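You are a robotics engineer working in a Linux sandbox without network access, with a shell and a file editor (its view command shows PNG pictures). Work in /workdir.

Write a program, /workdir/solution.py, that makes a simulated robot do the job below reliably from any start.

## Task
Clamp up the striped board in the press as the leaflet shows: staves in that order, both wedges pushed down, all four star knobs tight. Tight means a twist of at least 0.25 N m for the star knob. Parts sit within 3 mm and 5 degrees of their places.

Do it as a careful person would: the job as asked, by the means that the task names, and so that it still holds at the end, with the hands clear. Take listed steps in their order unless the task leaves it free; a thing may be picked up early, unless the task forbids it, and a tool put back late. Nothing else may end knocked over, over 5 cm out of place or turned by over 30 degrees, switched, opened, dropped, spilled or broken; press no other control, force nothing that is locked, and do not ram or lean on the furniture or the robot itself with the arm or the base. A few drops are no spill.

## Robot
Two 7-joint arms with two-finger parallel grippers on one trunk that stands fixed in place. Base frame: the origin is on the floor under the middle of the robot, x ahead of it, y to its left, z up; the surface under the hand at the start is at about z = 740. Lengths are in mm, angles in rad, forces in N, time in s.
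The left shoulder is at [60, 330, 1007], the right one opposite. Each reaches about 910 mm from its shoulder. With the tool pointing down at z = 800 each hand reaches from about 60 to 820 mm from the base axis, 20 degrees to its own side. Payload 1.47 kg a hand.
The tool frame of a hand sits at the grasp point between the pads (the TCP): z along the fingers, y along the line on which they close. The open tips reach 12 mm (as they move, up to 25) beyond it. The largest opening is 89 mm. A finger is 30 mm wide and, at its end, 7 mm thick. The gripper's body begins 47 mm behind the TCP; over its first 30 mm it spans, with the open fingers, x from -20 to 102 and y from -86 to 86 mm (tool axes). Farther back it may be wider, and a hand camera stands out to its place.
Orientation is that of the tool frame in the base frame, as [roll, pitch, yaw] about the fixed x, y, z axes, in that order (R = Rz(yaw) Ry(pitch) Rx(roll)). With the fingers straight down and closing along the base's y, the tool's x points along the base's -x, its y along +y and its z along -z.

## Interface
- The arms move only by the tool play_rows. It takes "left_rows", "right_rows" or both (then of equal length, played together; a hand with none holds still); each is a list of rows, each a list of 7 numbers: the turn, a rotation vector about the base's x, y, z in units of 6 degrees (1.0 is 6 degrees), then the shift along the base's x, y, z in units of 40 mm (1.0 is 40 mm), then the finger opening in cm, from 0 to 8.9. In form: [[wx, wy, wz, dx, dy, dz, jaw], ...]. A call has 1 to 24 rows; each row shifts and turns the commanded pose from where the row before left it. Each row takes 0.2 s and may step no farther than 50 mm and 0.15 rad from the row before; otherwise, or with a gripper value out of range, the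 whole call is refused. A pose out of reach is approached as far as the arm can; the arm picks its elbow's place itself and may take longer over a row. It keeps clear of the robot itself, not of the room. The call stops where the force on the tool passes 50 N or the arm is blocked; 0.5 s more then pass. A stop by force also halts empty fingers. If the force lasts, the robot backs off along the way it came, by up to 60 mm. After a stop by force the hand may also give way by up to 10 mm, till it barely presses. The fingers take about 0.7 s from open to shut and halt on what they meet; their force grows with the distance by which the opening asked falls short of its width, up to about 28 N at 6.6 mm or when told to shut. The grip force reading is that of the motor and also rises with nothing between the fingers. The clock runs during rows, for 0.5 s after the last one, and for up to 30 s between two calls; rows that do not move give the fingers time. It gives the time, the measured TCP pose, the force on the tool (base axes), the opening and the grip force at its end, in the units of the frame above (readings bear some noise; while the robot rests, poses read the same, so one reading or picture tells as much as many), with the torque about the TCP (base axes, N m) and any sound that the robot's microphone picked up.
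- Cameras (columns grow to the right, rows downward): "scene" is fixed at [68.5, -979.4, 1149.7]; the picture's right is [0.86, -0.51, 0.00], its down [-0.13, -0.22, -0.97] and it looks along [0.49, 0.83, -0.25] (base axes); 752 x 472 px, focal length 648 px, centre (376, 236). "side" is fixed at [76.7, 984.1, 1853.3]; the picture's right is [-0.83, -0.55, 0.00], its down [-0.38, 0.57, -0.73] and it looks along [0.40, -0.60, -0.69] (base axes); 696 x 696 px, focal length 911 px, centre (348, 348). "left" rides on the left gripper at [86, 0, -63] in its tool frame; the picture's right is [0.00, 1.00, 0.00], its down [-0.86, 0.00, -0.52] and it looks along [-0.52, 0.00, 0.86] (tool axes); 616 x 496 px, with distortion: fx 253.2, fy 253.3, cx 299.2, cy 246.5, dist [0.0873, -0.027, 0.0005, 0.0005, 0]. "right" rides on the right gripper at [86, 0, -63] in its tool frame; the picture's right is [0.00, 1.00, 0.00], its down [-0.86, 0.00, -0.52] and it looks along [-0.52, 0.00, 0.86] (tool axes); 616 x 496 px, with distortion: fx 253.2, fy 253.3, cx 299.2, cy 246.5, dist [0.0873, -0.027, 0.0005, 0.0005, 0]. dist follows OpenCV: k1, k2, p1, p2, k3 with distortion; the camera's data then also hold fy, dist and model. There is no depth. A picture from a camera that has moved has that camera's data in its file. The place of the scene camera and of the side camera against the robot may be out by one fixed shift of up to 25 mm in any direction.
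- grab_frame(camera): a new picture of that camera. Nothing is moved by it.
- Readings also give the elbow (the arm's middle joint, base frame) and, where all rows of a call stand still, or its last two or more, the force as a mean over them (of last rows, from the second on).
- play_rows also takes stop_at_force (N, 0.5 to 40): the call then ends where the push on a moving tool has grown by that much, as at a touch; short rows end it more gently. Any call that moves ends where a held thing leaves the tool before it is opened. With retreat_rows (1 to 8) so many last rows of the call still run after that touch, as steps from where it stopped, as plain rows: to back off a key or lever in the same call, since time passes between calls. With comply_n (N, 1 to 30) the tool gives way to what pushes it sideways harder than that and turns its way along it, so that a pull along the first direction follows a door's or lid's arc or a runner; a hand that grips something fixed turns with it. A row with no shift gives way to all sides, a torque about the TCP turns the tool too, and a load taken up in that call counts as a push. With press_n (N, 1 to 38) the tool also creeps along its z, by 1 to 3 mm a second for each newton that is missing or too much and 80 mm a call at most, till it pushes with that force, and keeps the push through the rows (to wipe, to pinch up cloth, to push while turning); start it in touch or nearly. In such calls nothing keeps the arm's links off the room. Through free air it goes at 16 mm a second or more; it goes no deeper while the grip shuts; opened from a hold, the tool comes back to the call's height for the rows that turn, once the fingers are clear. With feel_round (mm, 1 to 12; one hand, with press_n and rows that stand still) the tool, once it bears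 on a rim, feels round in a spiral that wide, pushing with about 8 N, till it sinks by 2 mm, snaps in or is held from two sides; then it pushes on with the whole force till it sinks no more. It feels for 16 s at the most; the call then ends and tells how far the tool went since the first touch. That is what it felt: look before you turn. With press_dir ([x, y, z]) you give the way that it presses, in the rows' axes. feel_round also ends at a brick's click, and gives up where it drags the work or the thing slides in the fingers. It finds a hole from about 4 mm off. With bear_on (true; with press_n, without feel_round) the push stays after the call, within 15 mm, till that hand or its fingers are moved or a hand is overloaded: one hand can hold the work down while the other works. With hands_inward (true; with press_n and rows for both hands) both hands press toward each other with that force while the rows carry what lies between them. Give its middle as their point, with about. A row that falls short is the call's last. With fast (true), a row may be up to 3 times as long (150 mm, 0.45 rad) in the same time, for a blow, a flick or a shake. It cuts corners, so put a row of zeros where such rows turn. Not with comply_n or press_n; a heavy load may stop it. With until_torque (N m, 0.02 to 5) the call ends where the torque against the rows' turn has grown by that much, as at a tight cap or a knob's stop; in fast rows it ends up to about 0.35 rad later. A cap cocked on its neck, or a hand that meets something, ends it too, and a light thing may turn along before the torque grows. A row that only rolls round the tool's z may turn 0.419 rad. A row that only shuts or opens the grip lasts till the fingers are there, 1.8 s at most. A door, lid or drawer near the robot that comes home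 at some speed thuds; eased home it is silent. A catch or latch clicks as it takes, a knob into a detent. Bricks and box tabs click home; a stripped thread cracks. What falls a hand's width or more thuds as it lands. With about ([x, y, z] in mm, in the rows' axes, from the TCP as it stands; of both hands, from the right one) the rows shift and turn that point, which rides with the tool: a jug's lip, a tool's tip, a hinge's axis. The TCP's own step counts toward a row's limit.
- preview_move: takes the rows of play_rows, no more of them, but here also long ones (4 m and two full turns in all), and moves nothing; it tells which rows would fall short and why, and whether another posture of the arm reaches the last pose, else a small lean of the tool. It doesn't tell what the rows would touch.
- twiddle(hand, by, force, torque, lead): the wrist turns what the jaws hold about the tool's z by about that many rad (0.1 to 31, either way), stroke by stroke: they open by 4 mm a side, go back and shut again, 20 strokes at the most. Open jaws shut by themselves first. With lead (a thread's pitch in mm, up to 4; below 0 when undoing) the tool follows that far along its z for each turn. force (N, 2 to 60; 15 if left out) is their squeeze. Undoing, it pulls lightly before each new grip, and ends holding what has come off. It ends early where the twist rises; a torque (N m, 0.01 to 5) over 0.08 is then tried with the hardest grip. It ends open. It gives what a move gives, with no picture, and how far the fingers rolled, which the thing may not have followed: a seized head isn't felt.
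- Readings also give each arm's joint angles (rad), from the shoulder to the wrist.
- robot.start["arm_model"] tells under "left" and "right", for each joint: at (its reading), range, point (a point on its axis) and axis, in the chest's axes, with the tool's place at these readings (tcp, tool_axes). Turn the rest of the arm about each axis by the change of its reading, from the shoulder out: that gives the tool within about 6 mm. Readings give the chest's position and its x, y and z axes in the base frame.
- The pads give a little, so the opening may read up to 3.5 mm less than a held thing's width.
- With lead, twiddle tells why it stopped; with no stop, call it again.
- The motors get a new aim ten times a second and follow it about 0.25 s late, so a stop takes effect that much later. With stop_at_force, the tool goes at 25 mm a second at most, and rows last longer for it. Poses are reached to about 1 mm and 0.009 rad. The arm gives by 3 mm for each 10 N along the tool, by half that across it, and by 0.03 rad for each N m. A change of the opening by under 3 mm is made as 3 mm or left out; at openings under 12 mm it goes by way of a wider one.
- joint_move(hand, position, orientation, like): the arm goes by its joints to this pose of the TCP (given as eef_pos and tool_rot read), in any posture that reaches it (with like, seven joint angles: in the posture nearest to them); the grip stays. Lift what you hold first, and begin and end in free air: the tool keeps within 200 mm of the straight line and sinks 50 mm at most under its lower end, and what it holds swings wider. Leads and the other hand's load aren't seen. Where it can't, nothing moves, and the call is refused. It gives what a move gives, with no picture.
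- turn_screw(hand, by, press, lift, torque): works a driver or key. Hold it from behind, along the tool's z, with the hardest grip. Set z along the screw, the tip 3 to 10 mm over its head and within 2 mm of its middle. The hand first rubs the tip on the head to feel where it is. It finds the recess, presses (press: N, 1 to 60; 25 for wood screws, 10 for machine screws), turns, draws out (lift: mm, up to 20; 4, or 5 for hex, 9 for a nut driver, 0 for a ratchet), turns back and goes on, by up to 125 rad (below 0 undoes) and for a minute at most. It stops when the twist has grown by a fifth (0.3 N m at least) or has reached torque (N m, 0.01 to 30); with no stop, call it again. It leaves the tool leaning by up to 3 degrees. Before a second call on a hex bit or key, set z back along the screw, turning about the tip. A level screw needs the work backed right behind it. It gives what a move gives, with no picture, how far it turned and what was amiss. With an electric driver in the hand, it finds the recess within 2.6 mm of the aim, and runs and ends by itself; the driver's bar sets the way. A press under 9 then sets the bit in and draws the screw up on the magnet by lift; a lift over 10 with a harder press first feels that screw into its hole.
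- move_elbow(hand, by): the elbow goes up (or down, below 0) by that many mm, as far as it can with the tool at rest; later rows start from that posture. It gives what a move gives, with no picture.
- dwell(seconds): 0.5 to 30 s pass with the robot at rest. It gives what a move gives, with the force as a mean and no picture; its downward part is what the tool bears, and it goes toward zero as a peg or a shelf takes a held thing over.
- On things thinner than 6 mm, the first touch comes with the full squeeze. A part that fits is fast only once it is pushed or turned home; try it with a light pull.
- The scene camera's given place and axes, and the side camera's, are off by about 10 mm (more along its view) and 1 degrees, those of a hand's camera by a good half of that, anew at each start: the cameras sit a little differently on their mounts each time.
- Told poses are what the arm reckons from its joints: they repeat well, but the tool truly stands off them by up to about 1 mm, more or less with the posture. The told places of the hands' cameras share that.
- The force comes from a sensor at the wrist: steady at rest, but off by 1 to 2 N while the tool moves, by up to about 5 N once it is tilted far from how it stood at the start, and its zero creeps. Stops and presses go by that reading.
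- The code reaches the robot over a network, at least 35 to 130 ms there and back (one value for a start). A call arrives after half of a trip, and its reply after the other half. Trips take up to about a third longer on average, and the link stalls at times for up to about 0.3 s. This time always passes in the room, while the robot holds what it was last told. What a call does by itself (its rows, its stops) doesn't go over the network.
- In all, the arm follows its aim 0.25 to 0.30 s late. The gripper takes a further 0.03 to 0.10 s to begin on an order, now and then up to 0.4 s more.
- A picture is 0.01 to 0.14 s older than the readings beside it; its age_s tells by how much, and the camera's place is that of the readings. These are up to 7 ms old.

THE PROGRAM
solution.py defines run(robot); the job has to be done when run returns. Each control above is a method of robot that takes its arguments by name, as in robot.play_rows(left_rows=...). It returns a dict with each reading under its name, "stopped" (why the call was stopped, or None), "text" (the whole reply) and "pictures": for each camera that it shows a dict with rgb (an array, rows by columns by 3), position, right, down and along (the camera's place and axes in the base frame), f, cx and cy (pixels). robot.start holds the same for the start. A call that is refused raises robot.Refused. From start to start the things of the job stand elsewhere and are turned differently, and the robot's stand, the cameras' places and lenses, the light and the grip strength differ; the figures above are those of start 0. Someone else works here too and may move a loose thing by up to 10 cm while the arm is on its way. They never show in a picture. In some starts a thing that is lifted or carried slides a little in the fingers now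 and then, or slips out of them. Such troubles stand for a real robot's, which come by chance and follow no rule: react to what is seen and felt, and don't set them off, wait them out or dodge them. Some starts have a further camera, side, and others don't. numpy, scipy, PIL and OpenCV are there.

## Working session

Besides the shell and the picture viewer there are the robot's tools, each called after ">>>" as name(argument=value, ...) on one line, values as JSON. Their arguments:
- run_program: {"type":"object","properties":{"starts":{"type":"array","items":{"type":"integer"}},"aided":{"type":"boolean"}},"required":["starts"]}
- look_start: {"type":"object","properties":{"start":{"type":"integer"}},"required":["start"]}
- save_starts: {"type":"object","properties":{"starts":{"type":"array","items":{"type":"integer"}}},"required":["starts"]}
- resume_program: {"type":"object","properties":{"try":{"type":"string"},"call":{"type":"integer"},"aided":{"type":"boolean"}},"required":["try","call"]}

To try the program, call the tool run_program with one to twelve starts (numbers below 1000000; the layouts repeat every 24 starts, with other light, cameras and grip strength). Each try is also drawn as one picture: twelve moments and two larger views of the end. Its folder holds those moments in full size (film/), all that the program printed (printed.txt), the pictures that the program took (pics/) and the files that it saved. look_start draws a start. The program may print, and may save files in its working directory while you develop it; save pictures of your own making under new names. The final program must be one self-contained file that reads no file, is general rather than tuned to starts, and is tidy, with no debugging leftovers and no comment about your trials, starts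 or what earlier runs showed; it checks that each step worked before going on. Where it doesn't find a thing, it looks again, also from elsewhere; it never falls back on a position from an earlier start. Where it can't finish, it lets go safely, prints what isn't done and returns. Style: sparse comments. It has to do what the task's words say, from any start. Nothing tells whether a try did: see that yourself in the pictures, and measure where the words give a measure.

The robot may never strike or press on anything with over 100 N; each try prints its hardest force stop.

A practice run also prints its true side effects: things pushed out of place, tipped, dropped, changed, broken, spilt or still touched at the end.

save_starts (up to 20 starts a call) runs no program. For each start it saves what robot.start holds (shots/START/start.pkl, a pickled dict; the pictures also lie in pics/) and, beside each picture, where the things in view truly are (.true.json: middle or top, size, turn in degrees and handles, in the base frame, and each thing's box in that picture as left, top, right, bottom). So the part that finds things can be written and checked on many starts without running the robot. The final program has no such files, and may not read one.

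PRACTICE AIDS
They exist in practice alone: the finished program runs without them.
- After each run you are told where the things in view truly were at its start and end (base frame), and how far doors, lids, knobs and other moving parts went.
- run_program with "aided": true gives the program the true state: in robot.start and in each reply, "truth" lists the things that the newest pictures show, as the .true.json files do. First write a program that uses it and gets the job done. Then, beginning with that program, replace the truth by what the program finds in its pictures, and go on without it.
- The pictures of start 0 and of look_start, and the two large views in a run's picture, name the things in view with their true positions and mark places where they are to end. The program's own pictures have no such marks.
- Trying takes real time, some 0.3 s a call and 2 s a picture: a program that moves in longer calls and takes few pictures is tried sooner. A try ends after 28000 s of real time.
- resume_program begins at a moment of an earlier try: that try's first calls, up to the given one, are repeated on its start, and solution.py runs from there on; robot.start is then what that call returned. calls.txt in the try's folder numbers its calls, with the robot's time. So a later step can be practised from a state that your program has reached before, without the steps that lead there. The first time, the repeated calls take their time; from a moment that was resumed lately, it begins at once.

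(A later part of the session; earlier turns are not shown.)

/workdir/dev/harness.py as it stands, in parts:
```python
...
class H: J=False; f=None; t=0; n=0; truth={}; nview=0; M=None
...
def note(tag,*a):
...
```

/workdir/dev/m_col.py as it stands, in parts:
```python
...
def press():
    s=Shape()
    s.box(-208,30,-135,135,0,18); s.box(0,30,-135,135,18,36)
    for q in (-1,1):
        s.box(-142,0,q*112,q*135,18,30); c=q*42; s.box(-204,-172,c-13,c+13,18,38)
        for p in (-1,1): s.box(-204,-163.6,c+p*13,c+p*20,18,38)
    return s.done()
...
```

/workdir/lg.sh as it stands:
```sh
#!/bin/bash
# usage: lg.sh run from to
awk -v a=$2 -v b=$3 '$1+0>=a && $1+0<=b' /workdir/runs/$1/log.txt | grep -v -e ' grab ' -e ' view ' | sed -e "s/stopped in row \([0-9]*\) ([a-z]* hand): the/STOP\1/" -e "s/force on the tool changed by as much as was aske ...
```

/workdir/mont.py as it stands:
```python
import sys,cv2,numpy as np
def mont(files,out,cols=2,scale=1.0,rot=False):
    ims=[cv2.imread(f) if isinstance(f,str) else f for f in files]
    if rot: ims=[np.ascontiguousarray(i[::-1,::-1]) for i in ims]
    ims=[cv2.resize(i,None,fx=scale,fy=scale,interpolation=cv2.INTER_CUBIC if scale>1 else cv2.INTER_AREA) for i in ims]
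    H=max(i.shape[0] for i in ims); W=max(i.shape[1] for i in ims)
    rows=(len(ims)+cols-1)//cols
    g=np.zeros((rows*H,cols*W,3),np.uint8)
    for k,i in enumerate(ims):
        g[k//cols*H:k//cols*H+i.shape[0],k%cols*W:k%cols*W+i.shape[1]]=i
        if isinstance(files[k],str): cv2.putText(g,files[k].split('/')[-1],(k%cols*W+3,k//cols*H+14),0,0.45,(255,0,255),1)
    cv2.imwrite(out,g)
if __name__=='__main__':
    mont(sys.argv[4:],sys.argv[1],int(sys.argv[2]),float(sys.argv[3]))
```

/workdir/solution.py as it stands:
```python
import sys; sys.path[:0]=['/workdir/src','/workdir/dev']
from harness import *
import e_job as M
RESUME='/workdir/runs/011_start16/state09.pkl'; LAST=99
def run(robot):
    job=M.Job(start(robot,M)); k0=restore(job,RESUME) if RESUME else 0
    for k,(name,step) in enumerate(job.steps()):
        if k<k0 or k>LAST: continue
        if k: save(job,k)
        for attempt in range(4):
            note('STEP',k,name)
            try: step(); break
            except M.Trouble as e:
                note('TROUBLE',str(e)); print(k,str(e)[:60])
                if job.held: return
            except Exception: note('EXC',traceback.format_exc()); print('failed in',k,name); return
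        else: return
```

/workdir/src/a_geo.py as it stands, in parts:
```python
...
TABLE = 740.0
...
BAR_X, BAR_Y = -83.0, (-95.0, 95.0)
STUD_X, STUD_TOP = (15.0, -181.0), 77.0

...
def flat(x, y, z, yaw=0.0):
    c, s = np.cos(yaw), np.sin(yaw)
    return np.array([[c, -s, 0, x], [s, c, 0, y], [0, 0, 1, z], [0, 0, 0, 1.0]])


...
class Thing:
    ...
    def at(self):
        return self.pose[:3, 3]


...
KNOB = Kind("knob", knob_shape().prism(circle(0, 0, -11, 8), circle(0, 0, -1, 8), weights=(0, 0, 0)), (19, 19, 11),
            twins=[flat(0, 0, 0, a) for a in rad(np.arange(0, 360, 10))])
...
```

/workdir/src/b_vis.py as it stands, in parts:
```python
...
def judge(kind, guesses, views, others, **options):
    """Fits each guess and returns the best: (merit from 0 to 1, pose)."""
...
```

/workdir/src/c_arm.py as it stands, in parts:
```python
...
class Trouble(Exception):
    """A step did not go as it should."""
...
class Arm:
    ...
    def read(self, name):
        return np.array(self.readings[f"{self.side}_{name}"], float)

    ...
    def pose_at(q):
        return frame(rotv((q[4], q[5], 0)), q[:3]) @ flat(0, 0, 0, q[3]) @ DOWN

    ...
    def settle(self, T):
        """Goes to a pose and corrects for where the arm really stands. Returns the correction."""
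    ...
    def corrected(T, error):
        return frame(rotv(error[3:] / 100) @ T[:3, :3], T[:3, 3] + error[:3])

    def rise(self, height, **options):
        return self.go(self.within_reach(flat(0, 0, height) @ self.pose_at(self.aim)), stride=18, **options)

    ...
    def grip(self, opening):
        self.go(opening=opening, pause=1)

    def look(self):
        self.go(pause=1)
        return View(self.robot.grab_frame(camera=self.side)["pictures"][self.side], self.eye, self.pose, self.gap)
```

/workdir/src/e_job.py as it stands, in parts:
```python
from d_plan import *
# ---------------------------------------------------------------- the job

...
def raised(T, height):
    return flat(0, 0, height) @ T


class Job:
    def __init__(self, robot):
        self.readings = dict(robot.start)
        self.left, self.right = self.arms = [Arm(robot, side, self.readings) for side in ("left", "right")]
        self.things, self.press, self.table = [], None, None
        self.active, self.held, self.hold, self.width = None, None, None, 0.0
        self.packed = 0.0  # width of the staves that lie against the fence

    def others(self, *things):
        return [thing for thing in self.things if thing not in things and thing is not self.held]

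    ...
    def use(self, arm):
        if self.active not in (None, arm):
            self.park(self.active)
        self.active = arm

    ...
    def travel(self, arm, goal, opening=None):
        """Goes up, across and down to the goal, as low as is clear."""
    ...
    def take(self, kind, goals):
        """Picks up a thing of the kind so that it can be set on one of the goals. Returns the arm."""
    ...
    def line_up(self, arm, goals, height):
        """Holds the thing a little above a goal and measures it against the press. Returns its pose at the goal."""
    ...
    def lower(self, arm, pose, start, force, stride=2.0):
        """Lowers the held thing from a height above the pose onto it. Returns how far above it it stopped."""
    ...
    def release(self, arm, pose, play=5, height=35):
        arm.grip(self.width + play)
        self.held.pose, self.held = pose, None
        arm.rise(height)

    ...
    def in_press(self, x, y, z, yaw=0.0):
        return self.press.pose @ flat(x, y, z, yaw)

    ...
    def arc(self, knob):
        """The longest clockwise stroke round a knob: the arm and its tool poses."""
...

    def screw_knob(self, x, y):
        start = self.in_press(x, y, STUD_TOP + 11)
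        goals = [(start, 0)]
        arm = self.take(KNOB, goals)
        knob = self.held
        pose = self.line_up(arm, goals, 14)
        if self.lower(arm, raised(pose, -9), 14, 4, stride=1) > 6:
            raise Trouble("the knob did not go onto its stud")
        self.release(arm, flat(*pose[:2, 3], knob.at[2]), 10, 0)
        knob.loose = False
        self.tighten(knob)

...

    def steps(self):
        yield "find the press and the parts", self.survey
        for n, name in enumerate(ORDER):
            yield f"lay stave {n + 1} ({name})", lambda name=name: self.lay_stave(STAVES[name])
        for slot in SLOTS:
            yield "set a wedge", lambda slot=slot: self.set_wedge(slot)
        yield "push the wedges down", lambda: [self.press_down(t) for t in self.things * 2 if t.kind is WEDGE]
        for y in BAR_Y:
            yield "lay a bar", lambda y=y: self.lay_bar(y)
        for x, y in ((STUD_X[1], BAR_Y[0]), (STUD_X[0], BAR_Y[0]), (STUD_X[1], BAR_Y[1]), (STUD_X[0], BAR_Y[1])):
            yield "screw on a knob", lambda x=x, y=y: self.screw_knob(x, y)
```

```bash
cd /workdir; ./lg.sh 013_start16 400 566 | grep -v -e update -e travel -e gap | sed -e "s/{'until_torque': 0.3}/ut/" -e 's/; the commanded.*//' > tmp/l.txt; head -24 tmp/l.txt; echo ...; grep stroke tmp/l.txt | tr '\n' ';'; echo; tail -58 tmp/l.txt | head -36; tail -8 tmp/l.txt
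```

```text
 400 607.9 . r 1 <548.6 -44.6 836.9 y138.6 t0.1> F [-0.3 0.1 -0.5] T -0.01 -0.04 0.01 g 46.5 
 401 608.7 . r 1 <548.6 -44.7 836.9 y138.6 t0.1> F [-0.3 0.1 -0.6] T -0.02 -0.04 0.01 g 46.5 
 401 608.7 arc right 55 <549.4 -45.2 841.5 y165.2 t0.0> <549.4 -45.2 841.5 y-104.8 t0.0>
 402 610.2 . r 3 <549.1 -44.7 882.1 y138.6 t0.1> F [-0.1 0.1 -0.8] T -0.03 -0.02 0.02 g 46.5 
 403 612.0 . r 6 <548.9 -44.3 881.9 y165.2 t0.1> F [-0.3 0.6 0. ] T -0.09 -0.04 0.02 g 50.4 
 404 612.9 . r 1 <549.4 -44.1 871.4 y165.1 t0.1> F [-0.4 0.1 -0.3] T -0.01 -0.06 0.02 g 50.4 
 405 613.7 . r 1 <549.1 -45.6 871.3 y165.1 t0.1> F [-0.1 0.4 -0.5] T -0.06 -0.01 0.03 g 50.4 
 405 613.7 settle [ 0.3 0.4 0.2 0. -0.2 0.2] [ 0. -0.8 0.1 0. -0.2 0.2]
 406 615.5 . r 6 <549.7 -45.3 841.5 y165.1 t0.1> F [-0.1 0.1 -0.5] T -0.02 -0.02 0.03 g 50.4 {'saf': 6} 
 407 616.8 . r 1 <549.6 -45.6 841.7 y165.6 t0.1> F [-0.7 -1.2 0.1] T -0.06 0.00 0.01 g 36.1 
 408 618.6 . r 6 <549.5 -45.6 841.6 y140.5 t0.0> F [-0.1 0.6 -0.2] T -0.12 -0.01 0.04 g 36.3 ut 
 409 620.5 . r 6 <549.5 -45.7 841.5 y110.4 t0.1> F [ 1.3 1.3 -0.1] T -0.28 0.36 0.04 g 36.3 ut 
 410 622.3 . r 6 <549.5 -45.6 841.4 y80.7 t0.1> F [-0.4 0. -0.3] T -0.04 -0.08 0.04 g 36.3 ut 
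 411 624.1 . r 6 <549.5 -45.6 841.3 y50.5 t0.1> F [-0.5 0.5 -0.6] T -0.03 -0.07 0.04 g 36.3 ut 
 412 626.0 . r 6 <549.5 -45.5 841.1 y20.5 t0.1> F [-0.4 0.2 -0.4] T -0.06 -0.04 0.04 g 36.3 ut 
 413 627.8 . r 6 <549.5 -45.5 841.0 y-9.4 t0.1> F [-0.3 0.4 -0.1] T 0.08 0.07 0.01 g 36.3 ut 
 414 630.4 . r 6 <549.5 -45.4 841.0 y-39.5 t0.1> F [ 0.2 0.6 -0.3] T -0.06 -0.02 -0.01 g 36.3 ut 
 415 632.4 . r 6 <549.5 -45.3 840.9 y-69.7 t0.0> F [-0.1 0.8 -3.2] T -0.11 -0.10 0.05 g 36.3 ut 
 416 634.2 . r 6 <549.5 -45.3 840.7 y-99.4 t0.1> F [-0.7 1. -3.8] T -0.09 -0.10 0.07 g 36.3 ut 
 417 635.0 . r 1 <549.5 -45.3 840.7 y-104.5 t0.1> F [ 0.6 0.4 -3.5] T -0.10 0.04 0.07 g 36.3 ut 
 417 635.0 stroke 0 270 None
 418 636.9 . r 1 <549.3 -45.4 841.7 y-104.5 t0.1> F [-0.1 0.2 -0.3] T -0.04 -0.01 0.02 g 50.4 
 419 640.5 . r 15 <549.5 -45.3 840.8 y165.5 t0.3> F [-0.3 0.4 -0.5] T -0.04 -0.04 0.02 g 50.4 {'fast': True} 
 420 641.5 . r 1 <549.7 -45.7 840.8 y165.6 t0.2> F [-0.1 -0.2 -0.1] T 0.01 -0.03 0.01 g 36.3 
...
 417 635.0 stroke 0 270 None; 430 659.7 stroke 1 270 None; 443 684.5 stroke 2 270 None; 456 709.2 stroke 3 270 None; 469 733.7 stroke 4 270 None; 482 757.7 stroke 5 270 None; 495 782.6 stroke 6 270 None; 508 807.4 stroke 7 270 None; 521 832.3 stroke 8 270 None; 534 857.0 stroke 9 270 None; 542 872.3 stroke 10 120 STOP4 torque grew by the amount asked;
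 518 827.8 . r 6 <549.4 -45.8 833.0 y-39.4 t0.5> F [ 0.1 0.6 -0.3] T -0.08 -0.06 -0.02 g 36.1 ut 
 519 829.6 . r 6 <549.3 -45.8 832.8 y-69.5 t0.3> F [-0.6 0.6 -3.2] T -0.09 -0.13 0.05 g 36.1 ut 
 520 831.5 . r 6 <549.2 -45.7 832.9 y-99.5 t0.2> F [-0.8 0.3 -3.9] T -0.07 -0.11 0.05 g 36.1 ut 
 521 832.3 . r 1 <549.1 -45.7 832.9 y-104.4 t0.2> F [-0.5 0.4 -4.1] T -0.06 -0.08 0.04 g 36.1 ut 
 521 832.3 stroke 8 270 None
 522 834.2 . r 1 <549.4 -45.6 833.6 y-104.4 t0.2> F [-0.7 0.7 -0.4] T -0.12 -0.11 0.01 g 50.4 
 523 837.8 . r 15 <549.3 -45.4 832.7 y165.5 t0.1> F [-0.7 0.1 -0.4] T -0.03 -0.11 0.01 g 50.4 {'fast': True} 
 524 838.8 . r 1 <549.3 -45.3 832.8 y165.5 t0.1> F [-0.5 0.7 -0.4] T -0.05 -0.10 0.00 g 36.3 
 525 840.7 . r 6 <549.4 -45.2 832.7 y140.7 t0.1> F [-0.5 0.6 -0.5] T -0.10 -0.13 0.05 g 36.3 ut 
 526 842.5 . r 6 <549.4 -45.2 832.7 y110.3 t0.2> F [-0.6 0.4 -0.3] T -0.07 -0.12 0.04 g 36.3 ut 
 527 844.3 . r 6 <549.5 -45.2 832.6 y80.5 t0.3> F [-0.7 0.6 -0.4] T -0.10 -0.15 0.06 g 36.3 ut 
 528 846.2 . r 6 <549.6 -45.2 832.5 y50.7 t0.4> F [-0.7 0.6 -0.2] T -0.05 -0.09 0.05 g 36.3 ut 
 529 848.0 . r 6 <549.6 -45.3 832.4 y20.6 t0.4> F [-0.6 0.3 0.3] T -0.06 -0.07 0.06 g 36.3 ut 
 530 849.9 . r 6 <549.5 -45.3 832.2 y-9.3 t0.4> F [-0.4 0.3 0. ] T -0.08 -0.04 0.07 g 36.3 ut 
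 531 851.7 . r 6 <549.4 -45.6 832.3 y-39.5 t0.4> F [-0.3 0.4 -0.7] T -0.08 -0.09 0.11 g 36.3 ut 
 532 853.5 . r 6 <549.4 -45.6 832.2 y-69.5 t0.3> F [-1.2 0.3 -0.2] T -0.06 -0.09 0.09 g 36.3 ut 
 533 856.2 . r 6 <549.3 -45.6 832.1 y-99.4 t0.3> F [-0.8 0.2 -0.6] T -0.08 -0.11 0.14 g 36.3 ut 
 534 857.0 . r 1 <549.3 -45.6 832.0 y-104.4 t0.3> F [-0.6 0.2 -0.3] T -0.08 -0.06 0.13 g 36.3 ut 
 534 857.0 stroke 9 270 None
 535 858.0 . r 1 <549.1 -45.4 833.0 y-104.4 t0.3> F [-0.6 0.3 -0.4] T -0.06 -0.11 0.01 g 50.4 
 536 861.7 . r 15 <549.4 -45.8 831.4 y165.5 t0.1> F [-0.9 0.3 -0.6] T -0.06 -0.15 0.01 g 50.4 {'fast': True} 
 537 862.7 . r 1 <549.3 -45.6 831.3 y165.4 t0.1> F [-0.3 1.4 -0.7] T -0.11 -0.12 0.02 g 36.3 
 538 864.6 . r 6 <549.3 -45.6 831.2 y140.9 t0.2> F [-0.2 0.4 -0.2] T -0.05 -0.11 0.17 g 36.3 ut 
 539 866.4 . r 6 <549.3 -45.6 831.1 y110.7 t0.3> F [-0.6 0.7 -0.2] T -0.06 -0.19 0.20 g 36.3 ut 
 540 869.1 . r 6 <549.4 -45.5 831.0 y80.6 t0.4> F [-0.6 0.3 -0.3] T -0.08 -0.14 0.17 g 36.3 ut 
 541 870.9 . r 6 <549.4 -45.6 830.9 y50.9 t0.4> F [-0.7 0.6 0. ] T -0.06 -0.11 0.19 g 36.3 ut 
 542 872.3 . r 6 <549.5 -45.5 830.9 y39.0 t0.5> F [-0.8 0.9 -0.2] T -0.13 -0.17 -0.07 g 36.3 ut STOP4 torque grew by the amount asked
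 542 872.3 stroke 10 120 STOP4 torque grew by the amount asked
 543 873.1 . r 1 <549.6 -45.4 830.8 y38.2 t0.5> F [-0.1 -0.2 -0.4] T -0.03 -0.12 0.77 g 36.3 
 544 874.2 . r 1 <549.6 -45.4 830.8 y36.6 t0.5> F [-0.6 0.5 -0.5] T -0.09 -0.11 0.02 g 50.4 
 545 875.4 . r 3 <549.0 -45.4 881.4 y36.6 t0.5> F [-0.9 1. -0.4] T -0.15 -0.14 0.01 g 50.4 
 546 876.3 . r 1 <549.2 -45.4 881.4 y36.6 t0.5> F [-0.8 0.7 0.1] T -0.11 -0.15 0.01 g 50.4 
 547 876.3 knob 0.82 <-181.6 -94.9 70.5 | 0.0 0.0 -4.1>
 547 876.3 STEP 14 screw on a knob
 547 876.3 plan right knob True 1.75 <779.4 -289.2 771.0 | 0.0 0.0 28.5> <776.1 -289.7 790.8 y8.5 t12.0> 58.00 <745.8 -44.8 828.0 | 0.0 0.0 0.1>
 548 879.6 . r 11 <768.8 -291.1 886.9 y9.1 t12.0> F [-1.2 -0.1 -0.4] T -0.01 -0.22 0.02 g 88.8 
 562 894.5 local press 0.93 236.36 <-0.1 -0.0 0.0 | 0.0 0.0 0.1>
 563 895.5 . r 1 <744.5 -46.4 853.5 y28.7 t12.3> F [-1. 0. -0.6] T -0.01 -0.19 0.00 g 36.8 
 564 896.4 . r 1 <744.0 -46.1 851.3 y28.7 t12.2> F [-0.9 0.5 -0.8] T -0.07 -0.17 -0.01 g 36.8 
 565 897.2 . r 1 <744.1 -46.5 851.8 y28.7 t11.7> F [-1.1 0.3 -1. ] T -0.06 -0.21 -0.01 g 36.8 
 565 897.2 settle [-0.1 0.4 0.7 0.5 -0.5 -0.3] [-0.4 0.2 -0.1 -0.2 0.3 -0.5]
 566 899.6 . r 14 <744.2 -46.2 848.3 y28.8 t12.0> F [-1.2 0.3 0. ] T -0.04 -0.25 0.00 g 36.8 {'saf': 4} STOP9 force
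 566 899.6 lower [ 0.2 -0.1 9.8]
 566 899.6 TROUBLE the knob did not go onto its stud
```

```bash
cd /workdir; python - <<'E'
import sys; sys.path.insert(0,'/workdir')
from mont import mont
import glob
r='/workdir/runs/013_start16/'
f=sorted(glob.glob(r+'v*.jpg')); print([x[-9:] for x in f])
mont([r+'v0351.jpg',r+'v0395.jpg',f[-3],f[-1]],'/workdir/tmp/a.png',2,0.8)
E
```

```text
['v0275.jpg', 'v0286.jpg', 'v0297.jpg', 'v0309.jpg', 'v0341.jpg', 'v0351.jpg', 'v0361.jpg', 'v0371.jpg', 'v0383.jpg', 'v0395.jpg', 'v0547.jpg', 'v0550.jpg', 'v0562.jpg']
```

View /workdir/tmp/a.png

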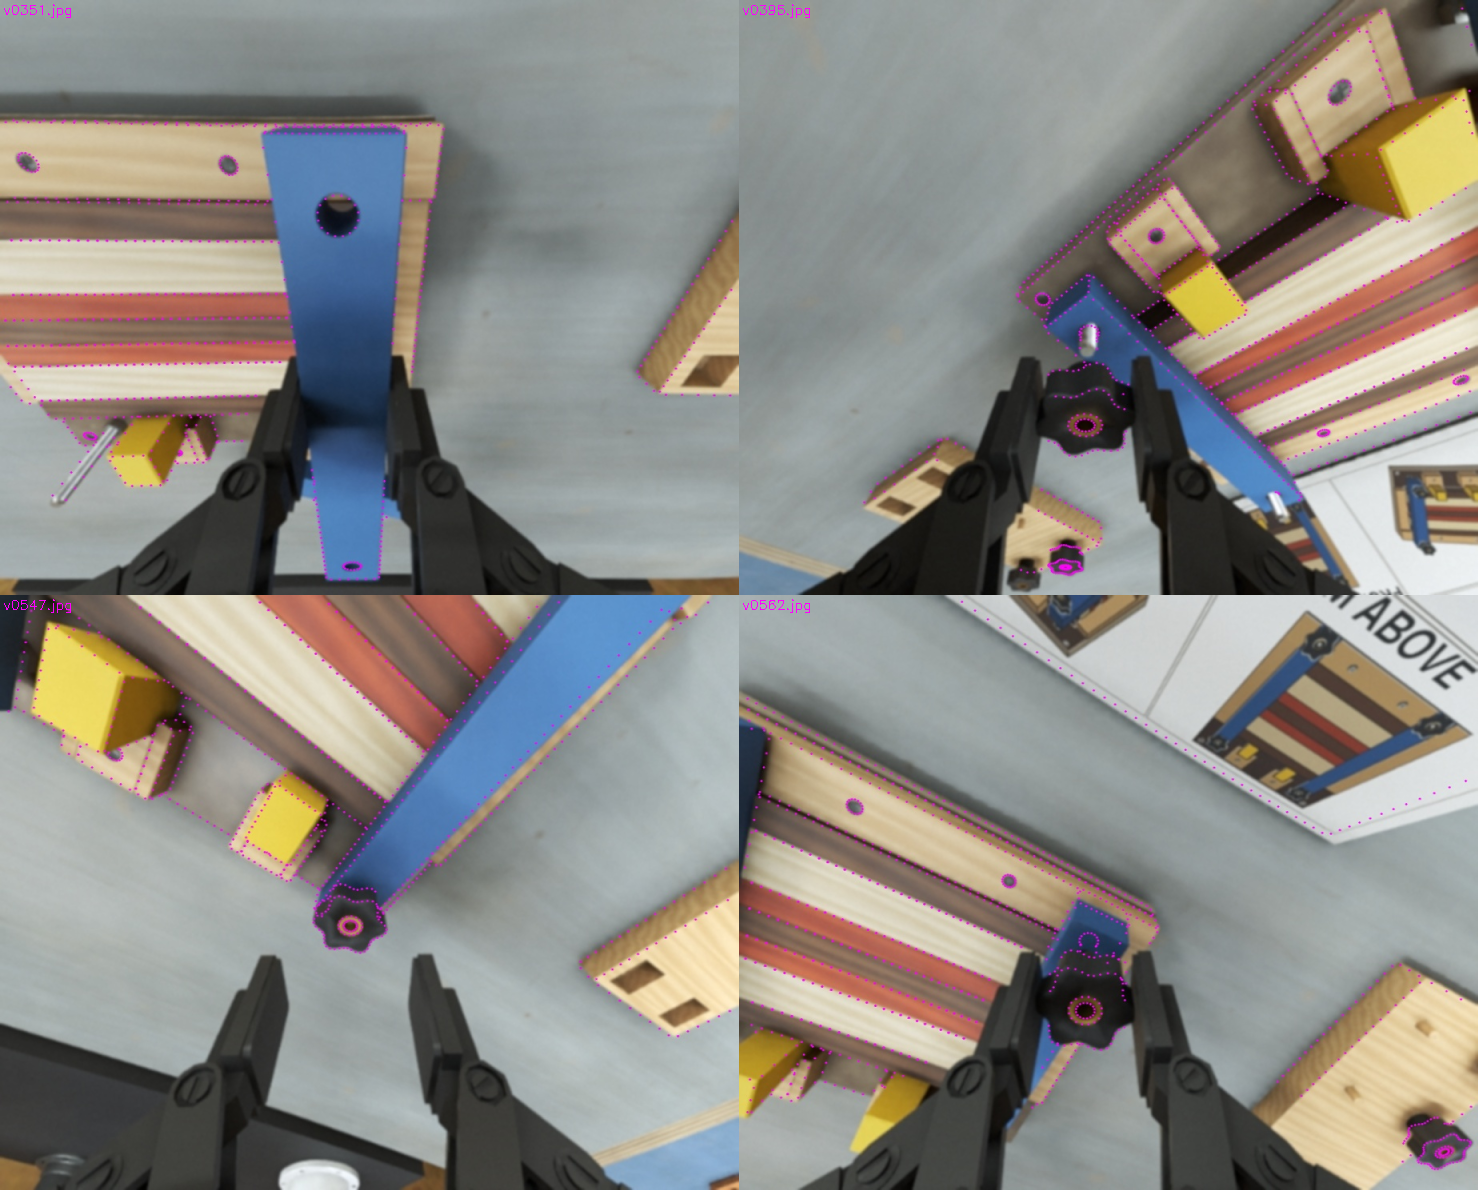

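```bash
cd /workdir; sed -n '1p;378p' runs/013_start16/calls.txt; python - <<'E'
s=open('src/e_job.py').read()
a=s.index('    def screw_knob'); b=s.index('    def steps')
s=s[:a]+'''    def start_knob(self, x, y):
        start = self.in_press(x, y, STUD_TOP + 11)
        goals = [(start, 0)]
        arm = self.take(KNOB, goals)
        knob = self.held
        pose = self.line_up(arm, goals, 14)
        if self.lower(arm, raised(pose, -10), 15, 4, stride=1.2) > 6:
            raise Trouble("the knob did not go onto its stud")
        note("started", inv(self.press.pose) @ knob.pose)
        self.release(arm, flat(*pose[:2, 3], knob.at[2]), 12, 45)
        knob.loose, self.knobs[x, y] = False, knob
        note("height", self.knob_height(arm, knob))

    def knob_height(self, arm, knob):
        view = arm.look()
        merit, pose = judge(KNOB, [knob.pose @ flat(0, 0, 0, a) for a in rad(np.array((0, 15, 30, 45)))], [view], self.others(knob), sigma=(3, 3, 5, 0, 0, 20))
        m2, p2 = judge(KNOB, [pose @ flat(*(inv(pose) @ knob.pose)[:2, 3], 0)], [view], self.others(knob), sigma=(0, 0, 5, 0, 0, 20))
        note("knob", merit, inv(self.press.pose) @ pose, m2, inv(self.press.pose) @ p2, [t["centre"] for t in H.truth if "star" in t["name"] and t["centre"][2] > 800])
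        note("view", view, self)

    def screw(self, knob, turns=None):
        """Turns a knob clockwise, by so many turns or until it is tight."""
        arm, tools = self.arc(knob)
        note("arc", arm.side, len(tools), tools[0], tools[-1])
        upright = tools[0][2, 2] < -0.999
        self.use(arm)
        self.travel(arm, raised(tools[0], 40), 50)
        error = arm.settle(raised(tools[0], 30))
        tools = [arm.corrected(T, error) for T in tools]
        arm.go(tools[0], stride=5, stop_at_force=6)
        done = 0.0
        while done < (turns or 9) - 0.02:
            path = [raised(T, -PITCH * (done + i / 72)) for i, T in enumerate(tools) if done + i / 72 <= (turns or 9) + 0.01]
            arm.go(*path[:1])
            arm.grip(0)
            yaw = arm.aim[3]
            if knob.at[2] - PITCH * (done + len(path) / 72) > TABLE + 73.3:
                stopped = arm.go(*path[3::3], path[-1], turn=0.3, fast=True, until_torque=0.3) if upright else arm.go(*path[1:], until_torque=0.3)
            else:
                for i in range(1, len(path), 3):
                    stopped = arm.go(*path[i:i + 3], until_torque=0.3)
                    if stopped or arm.read("wrist_torque")[2] > 0.3:
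                        stopped = True
                        break
            if stopped:
                for k in range(12):
                    arm.go(flat(*knob.at, -0.015) @ flat(*-knob.at) @ arm.pose_at(arm.aim))
                    if abs(arm.read("wrist_torque")[2]) > 0.45:
                        break
            done += (yaw - arm.aim[3]) / 2 / pi
            note("stroke", done, stopped)
            arm.grip(50)
            if stopped:
                break
            if done < (turns or 9) - 0.02:
                arm.go(*path[-4::-4], path[0], turn=0.42, fast=True)
        knob.pose = raised(knob.pose, -PITCH * done)
        arm.rise(45)
        self.knob_height(arm, knob)

'''+s[b:]
a=s.index('        for x, y in ((STUD_X[1], BAR_Y[0])')
s=s[:a]+'''        for y in BAR_Y:
            back, front = ((x, y) for x in STUD_X)
            yield "put on a front knob", lambda: self.start_knob(*front)
            yield "run it down", lambda: self.screw(self.knobs[front], 5.1)
            yield "put on a back knob", lambda: self.start_knob(*back)
            yield "tighten it", lambda: self.screw(self.knobs[back])
            yield "tighten the front knob", lambda: self.screw(self.knobs[front])
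'''
s=s.replace("        self.packed = 0.0  #","        self.knobs = {}\n        self.packed = 0.0  #")
s=s.replace("from d_plan import *","from d_plan import *\nfrom harness import H")
open('src/e_job.py','w').write(s)
s=open('src/a_geo.py').read()
s=s.replace("STUD_X, STUD_TOP = (15.0, -181.0), 77.0","STUD_X, STUD_TOP, PITCH = (15.0, -181.0), 77.0, 1.25")
open('src/a_geo.py','w').write(s)
E
sed -i "s#^RESUME='[^']*'#RESUME='/workdir/runs/013_start16/state13.pkl'#" solution.py
```

```text
1 5.5 s play_rows
378 574.3 s play_rows
```

>>> resume_program(try="013_start16", call=378, aided=true)

```text
start 16: the program ran to its end; ended at 956 s after 210 calls; force stops 0; side effects: none; picture: runs/014_start16/film.png
truly, at the start (base frame, mm): walnut stave middle [706.0, 350.0, 751.0], turned -90.0 degrees; ash stave middle [780.0, 284.0, 751.0], turned 105.0 degrees; padauk stave middle [525.0, 314.0, 751.0], turned -102.0 degrees; walnut stave middle [660.0, 356.0, 751.0], turned 93.0 degrees; padauk stave middle [426.0, 338.0, 751.0], turned -102.0 degrees; ash stave middle [604.0, 350.0, 751.0], turned -90.0 degrees; walnut stave middle [618.0, -485.0, 751.0], turned 5.0 degrees; yellow wedge middle [812.0, -168.0, 765.0], turned 168.0 degrees; blue clamping bar middle [432.0, -46.0, 751.0], turned 156.0 degrees; yellow wedge middle [511.0, -297.0, 765.0], turned -46.0 degrees; blue clamping bar middle [630.0, -189.0, 751.0], turned -104.0 degrees; star knob middle [709.0, -289.0, 771.0], turned -90.0 degrees; star knob middle [709.0, -359.0, 771.0], turned -90.0 degrees; star knob middle [779.0, -289.0, 771.0], turned -90.0 degrees; star knob middle [779.0, -359.0, 771.0], turned -90.0 degrees; cell cover middle [440.0, -860.0, 751.0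], turned -90.0 degrees
truly, at the end (base frame, mm): walnut stave middle [657.0, 50.0, 769.0], turned -90.0 degrees; ash stave middle [617.0, 50.0, 769.0], turned 90.0 degrees; padauk stave middle [674.0, 50.0, 769.0], turned -90.0 degrees; walnut stave middle [721.0, 50.0, 769.0], turned 90.0 degrees; padauk stave middle [640.0, 50.0, 769.0], turned -90.0 degrees; ash stave middle [697.0, 51.0, 769.0], turned -90.0 degrees; walnut stave middle [593.0, 50.0, 769.0], turned 90.0 degrees; yellow wedge middle [568.0, 93.0, 784.0], turned -90.0 degrees; blue clamping bar middle [648.0, 145.0, 791.0], turned 90.0 degrees; yellow wedge middle [568.0, 9.0, 784.0], turned -90.0 degrees; blue clamping bar middle [647.0, -44.0, 791.0], turned -90.0 degrees; star knob middle [549.0, -45.0, 814.0], turned -95.0 degrees; star knob middle [709.0, -359.0, 771.0], turned -90.0 degrees; star knob middle [745.0, -45.0, 813.0], turned -129.0 degrees; star knob middle [779.0, -359.0, 771.0], turned -90.0 degrees; knob holder middle [696.0, -324.0, 755.0], turned -90.0 degrees
17 the hand fell short
17 the hand fell short
17 the hand fell short
17 the hand fell short
```

```bash
cd /workdir; ./lg.sh 014_start16 0 1000 | sed -e "s/{'until_torque': 0.3}/ut/" -e 's/; the commanded.*//' > tmp/l.txt; grep -v -e ' \. ' -e update -e travel -e settle -e gap -e stroke tmp/l.txt | cut -c1-170; grep stroke tmp/l.txt | awk '{printf "%s:%s:%s ",$2,$4,$5}'; echo; n=$(grep 'STEP 17' tmp/l.txt | head -1 | awk '{print $1}'); awk -v n=$n '$1>n-26 && $1<n+6' tmp/l.txt | grep -v stroke| cut -c1-150; grep -m1 'out of reach' runs/014_start16/log.txt | cut -c1-400
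```

```text
 378 0.0 STEP 13 put on a front knob
 378 0.0 plan right knob True 0.22 <709.5 -289.9 771.0 | 0.0 0.0 29.3> <709.5 -289.9 788.2 y109.3 t0.0> 58.00 <549.8 -45.3 828.0 | 0.0 0.0 0.1>
 393 599.2 hold 0.71 <-0.5 -1.1 -0.0 | 0.0 0.0 2.2> 0.79 <-0.3 -0.4 0.2 | 1.9 -0.4 -0.0> 
 393 599.2 local press 0.88 316.81 <-0.2 0.2 0.0 | 0.0 0.0 0.0>
 398 606.0 lower [ 0.3 -0.9 2.3]
 398 606.0 started <-181.0 -95.7 80.3 | 0.2 0.2 62.2>
 402 609.1 knob 0.67 <-180.6 -96.3 78.9 | 0.0 0.0 1.2> 0.57 <-181.2 -94.8 80.3 | 0.0 0.0 0.5> [[549.0, -45.0, 820.0]]
 402 609.1 height None
 402 609.1 STEP 14 run it down
 402 609.1 arc right 55 <549.6 -45.1 841.5 y165.2 t0.0> <549.6 -45.1 841.5 y-104.8 t0.0>
 443 691.1 knob 0.85 <-181.8 -94.2 72.5 | 0.0 0.0 25.0> 0.85 <-181.2 -94.8 73.6 | 0.0 0.0 25.3> [[549.0, -45.0, 814.0]]
 443 691.1 STEP 15 put on a back knob
 443 691.1 plan right knob True 1.75 <779.1 -289.1 771.0 | 0.0 0.0 28.6> <775.8 -289.6 790.8 y8.6 t12.0> 58.00 <745.8 -44.8 828.0 | 0.0 0.0 0.1>
 458 709.4 hold 0.74 <-0.4 0.3 0.0 | 0.0 0.0 59.3> 0.76 <-0.5 0.3 -0.6 | -0.4 -0.9 -0.0> 
 458 709.4 local press 0.92 237.72 <-0.2 -0.1 0.0 | 0.0 0.0 0.1>
 462 715.4 lower [-0.6 -0.6 2.5]
 462 715.4 started <14.4 -95.7 80.5 | 0.1 0.0 109.4>
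 466 718.5 knob 0.74 <14.5 -95.6 80.2 | 0.0 0.0 49.0> 0.73 <15.0 -95.1 81.5 | 0.0 0.0 50.1> [[549.0, -45.0, 814.0], [745.0, -45.0, 820.0]]
 466 718.5 height None
 466 718.5 STEP 16 tighten it
 466 718.5 arc right 25 <745.3 -48.9 843.2 y82.6 t16.0> <742.6 -42.5 843.2 y-37.4 t16.0>
 584 946.2 knob 0.79 <14.9 -95.6 72.7 | 0.0 0.0 -8.5> 0.76 <15.0 -95.1 73.5 | 0.0 0.0 -8.9> [[549.0, -45.0, 814.0], [745.0, -45.0, 813.0]]
 584 946.2 STEP 17 tighten the front knob
 584 946.2 arc right 55 <549.6 -45.1 835.1 y165.2 t0.0> <549.6 -45.1 835.1 y-104.8 t0.0>
 585 951.5 TROUBLE the hand fell short
 585 951.5 STEP 17 tighten the front knob
 585 951.5 arc right 55 <549.6 -45.1 835.1 y165.2 t0.0> <549.6 -45.1 835.1 y-104.8 t0.0>
 586 952.9 TROUBLE the hand fell short
 586 952.9 STEP 17 tighten the front knob
 586 952.9 arc right 55 <549.6 -45.1 835.1 y165.2 t0.0> <549.6 -45.1 835.1 y-104.8 t0.0>
 587 954.2 TROUBLE the hand fell short
 587 954.2 STEP 17 tighten the front knob
 587 954.2 arc right 55 <549.6 -45.1 835.1 y165.2 t0.0> <549.6 -45.1 835.1 y-104.8 t0.0>
 588 955.6 TROUBLE the hand fell short
621.3:0.75:None 632.4:1.50:None 643.5:2.25:None 654.3:3.00:None 666.2:3.75:None 677.3:4.50:None 687.8:5.10:None 732.8:0.33:None 743.5:0.67:None 754.2:1.00:None 764.8:1.33:None 775.4:1.67:None 787.2:2.00:None 797.9:2.33:None 809.5:2.67:None 820.7:3.00:None 832.1:3.33:None 843.1:3.67:None 854.5:4.00:None 865.9:4.33:None 877.3:4.67:None 888.7:5.00:None 899.6:5.33:None 910.6:5.67:None 926.1:6.00:None 942.7:6.14:True 
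 559 918.7 . r 3 <741.2 -51.1 846.0 y53.4 t16.6> F [-10.8 -0.8 2.4] T 0.08 -0.04 0.05 g 36.3 ut 
 560 919.9 . r 3 <740.0 -49.8 846.1 y38.2 t16.6> F [-10.1 0.5 2.1] T -0.08 0.04 0.04 g 36.3 ut 
 561 921.1 . r 3 <739.2 -48.2 846.1 y23.5 t16.6> F [-11.5 0.9 2.4] T -0.04 -0.04 0.02 g 36.3 ut 
 562 922.4 . r 3 <738.9 -46.3 845.8 y8.3 t16.5> F [-12.4 0.5 2.6] T 0.02 -0.03 0.07 g 36.3 ut 
 563 923.6 . r 3 <739.1 -44.4 845.9 y-6.8 t16.7> F [-10.6 3. 2. ] T -0.05 -0.06 0.02 g 36.3 ut 
 564 924.8 . r 3 <739.7 -42.7 845.9 y-21.7 t16.4> F [-7.6 4.4 1. ] T 0.07 -0.03 0.06 g 36.3 ut 
 565 926.1 . r 3 <740.5 -40.9 845.9 y-36.7 t16.7> F [-7.4 6. 0.6] T 0.16 -0.08 0.03 g 36.3 ut 
 566 927.5 . r 1 <740.5 -40.9 845.8 y-36.6 t16.7> F [-1.2 -0.1 -0.5] T -0.02 -0.21 0.05 g 49.7 
 567 929.5 . r 7 <747.5 -54.2 847.1 y82.9 t17.3> F [-1.1 0.2 -0.8] T -0.01 -0.18 -0.03 g 49.7 {'fast': True} 
 568 930.4 . r 1 <747.5 -54.4 846.7 y82.8 t17.3> F [-1.2 0.1 -0.7] T -0.01 -0.19 -0.03 g 49.7 
 569 932.2 . r 1 <744.4 -53.4 846.5 y83.0 t17.1> F [-8.9 -2. 1.3] T -0.03 -0.06 0.03 g 36.3 
 570 933.5 . r 3 <742.4 -52.8 846.4 y68.4 t17.1> F [-8. -0.2 1.4] T 0.00 0.13 0.08 g 36.3 ut 
 571 934.7 . r 3 <740.9 -51.6 846.3 y53.3 t16.7> F [-12.5 -1.7 2.2] T 0.05 0.05 0.15 g 36.3 ut 
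 572 936.0 . r 3 <740.2 -49.8 846.5 y38.6 t16.4> F [-9.7 -0.2 1.8] T 0.01 0.00 0.31 g 36.3 ut 
 573 936.8 . r 1 <740.2 -49.7 846.5 y37.9 t16.5> F [-10.2 -0.7 1.9] T 0.07 -0.02 0.32 g 36.3 
 574 937.6 . r 1 <740.1 -49.6 846.5 y37.0 t16.5> F [-10. 0.1 2.1] T -0.07 0.01 0.34 g 36.3 
 575 938.5 . r 1 <740.0 -49.5 846.5 y36.2 t16.5> F [-10.2 0.3 2.2] T 0.04 0.05 0.36 g 36.3 
 576 939.3 . r 1 <740.0 -49.4 846.5 y35.4 t16.7> F [-10.2 0.2 2. ] T 0.05 0.03 0.35 g 36.3 
 577 940.1 . r 1 <740.0 -49.3 846.5 y34.7 t16.7> F [-10.7 0. 2.2] T -0.04 -0.06 0.39 g 36.8 
 578 941.0 . r 1 <740.1 -49.2 846.1 y33.6 t16.8> F [-10.4 -0.9 1.7] T 0.06 -0.03 0.38 g 36.8 
 579 941.8 . r 1 <740.0 -49.1 846.1 y33.0 t16.8> F [-10.1 -0.4 1.9] T 0.06 -0.05 0.36 g 36.8 
 580 942.7 . r 1 <740.1 -49.0 846.1 y32.0 t16.8> F [-10.4 -0.4 2. ] T 0.06 -0.02 0.47 g 36.8 
 581 944.1 . r 1 <740.1 -49.0 846.1 y31.9 t16.8> F [-1.4 -0.1 -0.6] T 0.01 -0.26 0.00 g 49.7 
 582 945.4 . r 3 <744.1 -51.9 891.0 y31.0 t17.4> F [-1.2 0.5 -1.1] T -0.07 -0.21 -0.03 g 49.7 
 583 946.2 . r 1 <744.3 -51.9 891.1 y31.0 t17.4> F [-1.3 0.4 -0.8] T -0.06 -0.23 -0.03 g 49.7 
 584 946.2 knob 0.79 <14.9 -95.6 72.7 | 0.0 0.0 -8.5> 0.76 <15.0 -95.1 73.5 | 0.0 0.0 -8.9> [[549.0, -45.0, 814.0], [745.0, -45.0, 813.0]]
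 584 946.2 STEP 17 tighten the front knob
 584 946.2 arc right 55 <549.6 -45.1 835.1 y165.2 t0.0> <549.6 -45.1 835.1 y-104.8 t0.0>
 584 946.2 travel right 880.18 0 <549.6 -45.1 875.1 y165.2 t0.0>
 585 951.5 . r 21 <552.5 -50.3 886.4 y165.5 t1.8> F [-0.9 0.6 -0.1] T -0.12 -0.15 0.01 g 49.7 
 585 951.5 TROUBLE the hand fell short
 585 951.5 STEP 17 tighten the front knob
 585 951.5 arc right 55 <549.6 -45.1 835.1 y165.2 t0.0> <549.6 -45.1 835.1 y-104.8 t0.0>
 585 951.5 travel right 875.11 0 <549.6 -45.1 875.1 y165.2 t0.0>
 586 952.9 . r 3 <552.5 -50.2 886.2 y165.5 t1.8> F [-0.8 0.6 -0.4] T -0.10 -0.14 0.02 g 49.7 
 586 952.9 TROUBLE the hand fell short
 586 952.9 STEP 17 tighten the front knob
 586 952.9 arc right 55 <549.6 -45.1 835.1 y165.2 t0.0> <549.6 -45.1 835.1 y-104.8 t0.0>
 586 952.9 travel right 875.11 0 <549.6 -45.1 875.1 y165.2 t0.0>
 587 954.2 . r 3 <552.5 -50.2 886.2 y165.5 t1.8> F [-0.8 0.5 -0.2] T -0.10 -0.14 0.02 g 49.7 
 587 954.2 TROUBLE the hand fell short
 587 954.2 STEP 17 tighten the front knob
 587 954.2 arc right 55 <549.6 -45.1 835.1 y165.2 t0.0> <549.6 -45.1 835.1 y-104.8 t0.0>
 587 954.2 travel right 875.11 0 <549.6 -45.1 875.1 y165.2 t0.0>
 588 955.6 . r 3 <552.5 -50.2 886.2 y165.5 t1.8> F [-0.6 0.5 -0.4] T -0.09 -0.11 0.02 g 49.7 
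 588 955.6 TROUBLE the hand fell short
```

```bash
cd /workdir; awk '$1>=402 && $1<=420' tmp/l.txt | grep ' \. ' | cut -c1-130;  awk '$1>=468 && $1<=490' tmp/l.txt | grep ' \. ' | cut -c1-130
```

```text
 403 611.4 . r 6 <549.5 -43.5 881.7 y165.4 t0.1> F [-0.1 0.8 -0.3] T -0.13 -0.03 0.01 g 48.3 
 404 612.2 . r 1 <549.4 -43.8 871.1 y165.3 t0.1> F [-0.3 0.4 -0.7] T -0.06 -0.05 0.01 g 48.3 
 405 613.1 . r 1 <549.9 -44.7 872.0 y165.3 t0.1> F [-0.3 0. -0.7] T -0.01 -0.04 0.02 g 48.3 
 406 615.0 . r 6 <549.4 -44.5 841.0 y165.3 t0.1> F [-0.5 0.6 -0.2] T -0.09 -0.07 0.02 g 48.3 {'saf': 6} 
 407 615.8 . r 1 <549.5 -44.5 841.5 y165.3 t0.1> F [-0.2 0.6 -0.1] T -0.09 -0.03 0.02 g 48.3 
 408 616.8 . r 1 <549.5 -45.6 841.8 y165.3 t0.0> F [-1.5 -1.6 0.7] T -0.17 0.00 0.01 g 36.1 
 409 621.3 . r 19 <549.4 -45.2 840.5 y-104.7 t0.1> F [-1.2 -0.5 1.6] T -0.03 -0.04 0.04 g 36.1 {'fast': True, 'until_torque': 0.3}
 410 622.3 . r 1 <549.9 -44.7 839.7 y-104.7 t0.1> F [ 0. 0.3 -0.6] T -0.06 0.01 0.01 g 50.4 
 411 625.8 . r 14 <549.7 -45.2 841.2 y165.2 t0.2> F [ 0. 0.7 -0.4] T -0.11 0.01 0.01 g 50.4 {'fast': True} 
 412 626.6 . r 1 <549.7 -45.3 840.2 y165.0 t0.2> F [-0.2 0.5 -0.4] T -0.08 -0.03 0.02 g 50.4 
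 413 627.9 . r 1 <549.7 -45.6 840.4 y165.5 t0.3> F [-1. -1. 0.5] T -0.11 -0.04 0.02 g 36.1 
 414 632.4 . r 19 <549.3 -45.1 839.3 y-104.7 t0.1> F [-0.7 -0.5 2.2] T -0.08 -0.04 0.02 g 36.1 {'fast': True, 'until_torque': 0.3}
 415 633.5 . r 1 <549.4 -45.1 838.3 y-104.7 t0.1> F [ 0.1 0.4 -0.2] T -0.06 0.01 0.02 g 50.4 
 416 636.9 . r 14 <549.9 -44.7 839.9 y165.5 t0.1> F [-0.4 0.4 -0.4] T -0.06 -0.09 0.03 g 50.4 {'fast': True} 
 417 637.8 . r 1 <550.1 -44.8 838.9 y165.3 t0.2> F [-0.2 0.7 -0.1] T -0.09 -0.03 0.02 g 50.4 
 418 639.0 . r 1 <549.9 -45.5 839.0 y165.3 t0.1> F [-1.2 -1.4 0.3] T -0.14 -0.03 0.01 g 36.1 
 419 643.5 . r 19 <549.6 -44.9 838.1 y-104.7 t0.0> F [-0.4 -0.3 2.2] T -0.11 -0.02 0.02 g 36.1 {'fast': True, 'until_torque': 0.3}
 420 644.5 . r 1 <549.3 -45.0 836.9 y-104.7 t0.0> F [ 0.1 0.4 -0.3] T -0.06 0.01 0.02 g 50.4 
 468 722.4 . r 1 <746.1 -48.2 873.7 y82.6 t16.1> F [-0.4 0.6 -0.6] T -0.05 -0.06 0.00 g 48.8 
 469 723.3 . r 1 <745.4 -48.7 872.9 y82.6 t16.0> F [-0.5 0.4 -0.6] T -0.03 -0.08 0.00 g 48.8 
 470 725.1 . r 6 <745.1 -48.9 843.1 y82.6 t16.0> F [-0.3 0.6 0. ] T -0.09 -0.07 0.00 g 48.8 {'saf': 6} 
 471 726.0 . r 1 <745.1 -49.0 842.9 y82.6 t16.0> F [-0.5 0.5 -0.3] T -0.06 -0.09 -0.01 g 48.8 
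 472 727.2 . r 1 <745.1 -49.0 843.0 y82.6 t16.0> F [-0.4 0.5 0.1] T -0.07 -0.09 -0.02 g 37.5 
 473 732.8 . r 24 <742.7 -43.3 842.5 y-37.3 t16.0> F [ 1.1 -1.4 -0.4] T -0.02 -0.21 0.07 g 37.5 ut 
 474 733.9 . r 1 <742.1 -42.3 842.5 y-37.3 t15.9> F [-0.7 0.5 -0.5] T -0.10 -0.15 0.02 g 50.4 
 475 736.0 . r 7 <745.1 -49.3 843.6 y82.7 t16.0> F [-0.1 0.6 -0.2] T -0.09 -0.04 0.00 g 50.4 {'fast': True} 
 476 736.8 . r 1 <745.3 -49.0 843.3 y82.7 t16.0> F [-0.3 0.4 -0.5] T -0.04 -0.05 0.00 g 50.4 
 477 738.1 . r 1 <745.1 -49.0 843.4 y82.6 t16.0> F [-1. 0.4 -0.3] T -0.05 -0.01 -0.01 g 37.5 
 478 743.5 . r 24 <742.7 -43.4 843.2 y-37.4 t16.1> F [-0.9 1. -0.1] T -0.10 -0.09 0.02 g 37.5 ut 
 479 744.6 . r 1 <742.9 -43.3 843.3 y-37.4 t16.0> F [-1.1 0.4 0. ] T -0.07 -0.18 0.03 g 50.4 
 480 746.6 . r 7 <745.5 -49.2 843.6 y82.5 t16.2> F [-0.2 0.3 -0.1] T -0.06 -0.06 -0.01 g 50.4 {'fast': True} 
 481 747.4 . r 1 <745.5 -49.1 843.0 y82.5 t16.1> F [-0.5 0.7 -0.5] T -0.10 -0.08 0.00 g 50.4 
 482 748.7 . r 1 <745.2 -49.0 843.1 y82.5 t16.2> F [-2.5 1.9 -0.4] T -0.06 -0.06 -0.01 g 37.5 
 483 754.2 . r 24 <743.3 -43.6 843.0 y-37.4 t16.1> F [-1.7 0.3 -0.3] T -0.07 -0.14 0.06 g 37.5 ut 
 484 755.2 . r 1 <742.9 -42.9 843.1 y-37.4 t16.1> F [-0.5 0.5 -0.3] T -0.09 -0.10 0.02 g 50.4 
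 485 757.3 . r 7 <745.6 -49.8 843.9 y82.5 t16.1> F [ 0. 0.7 -0.5] T -0.10 -0.02 0.02 g 50.4 {'fast': True} 
 486 758.1 . r 1 <745.6 -49.7 843.0 y82.9 t16.1> F [-0.5 0.3 -0.7] T -0.03 -0.08 0.00 g 50.4 
 487 759.4 . r 1 <745.2 -49.6 843.2 y82.9 t16.1> F [-0.3 0.6 -0.6] T -0.07 -0.08 -0.02 g 37.3 
 488 764.8 . r 24 <742.7 -43.2 842.8 y-37.2 t16.0> F [-2.7 2.5 -0.1] T 0.00 -0.09 0.07 g 37.3 ut 
 489 765.8 . r 1 <743.0 -43.6 843.1 y-37.3 t16.0> F [-0.7 0.6 -0.3] T -0.12 -0.13 0.01 g 50.4 
 490 767.9 . r 7 <745.6 -50.8 843.5 y82.7 t16.2> F [-0.6 0.2 0. ] T -0.04 -0.10 -0.01 g 50.4 {'fast': True} 
```

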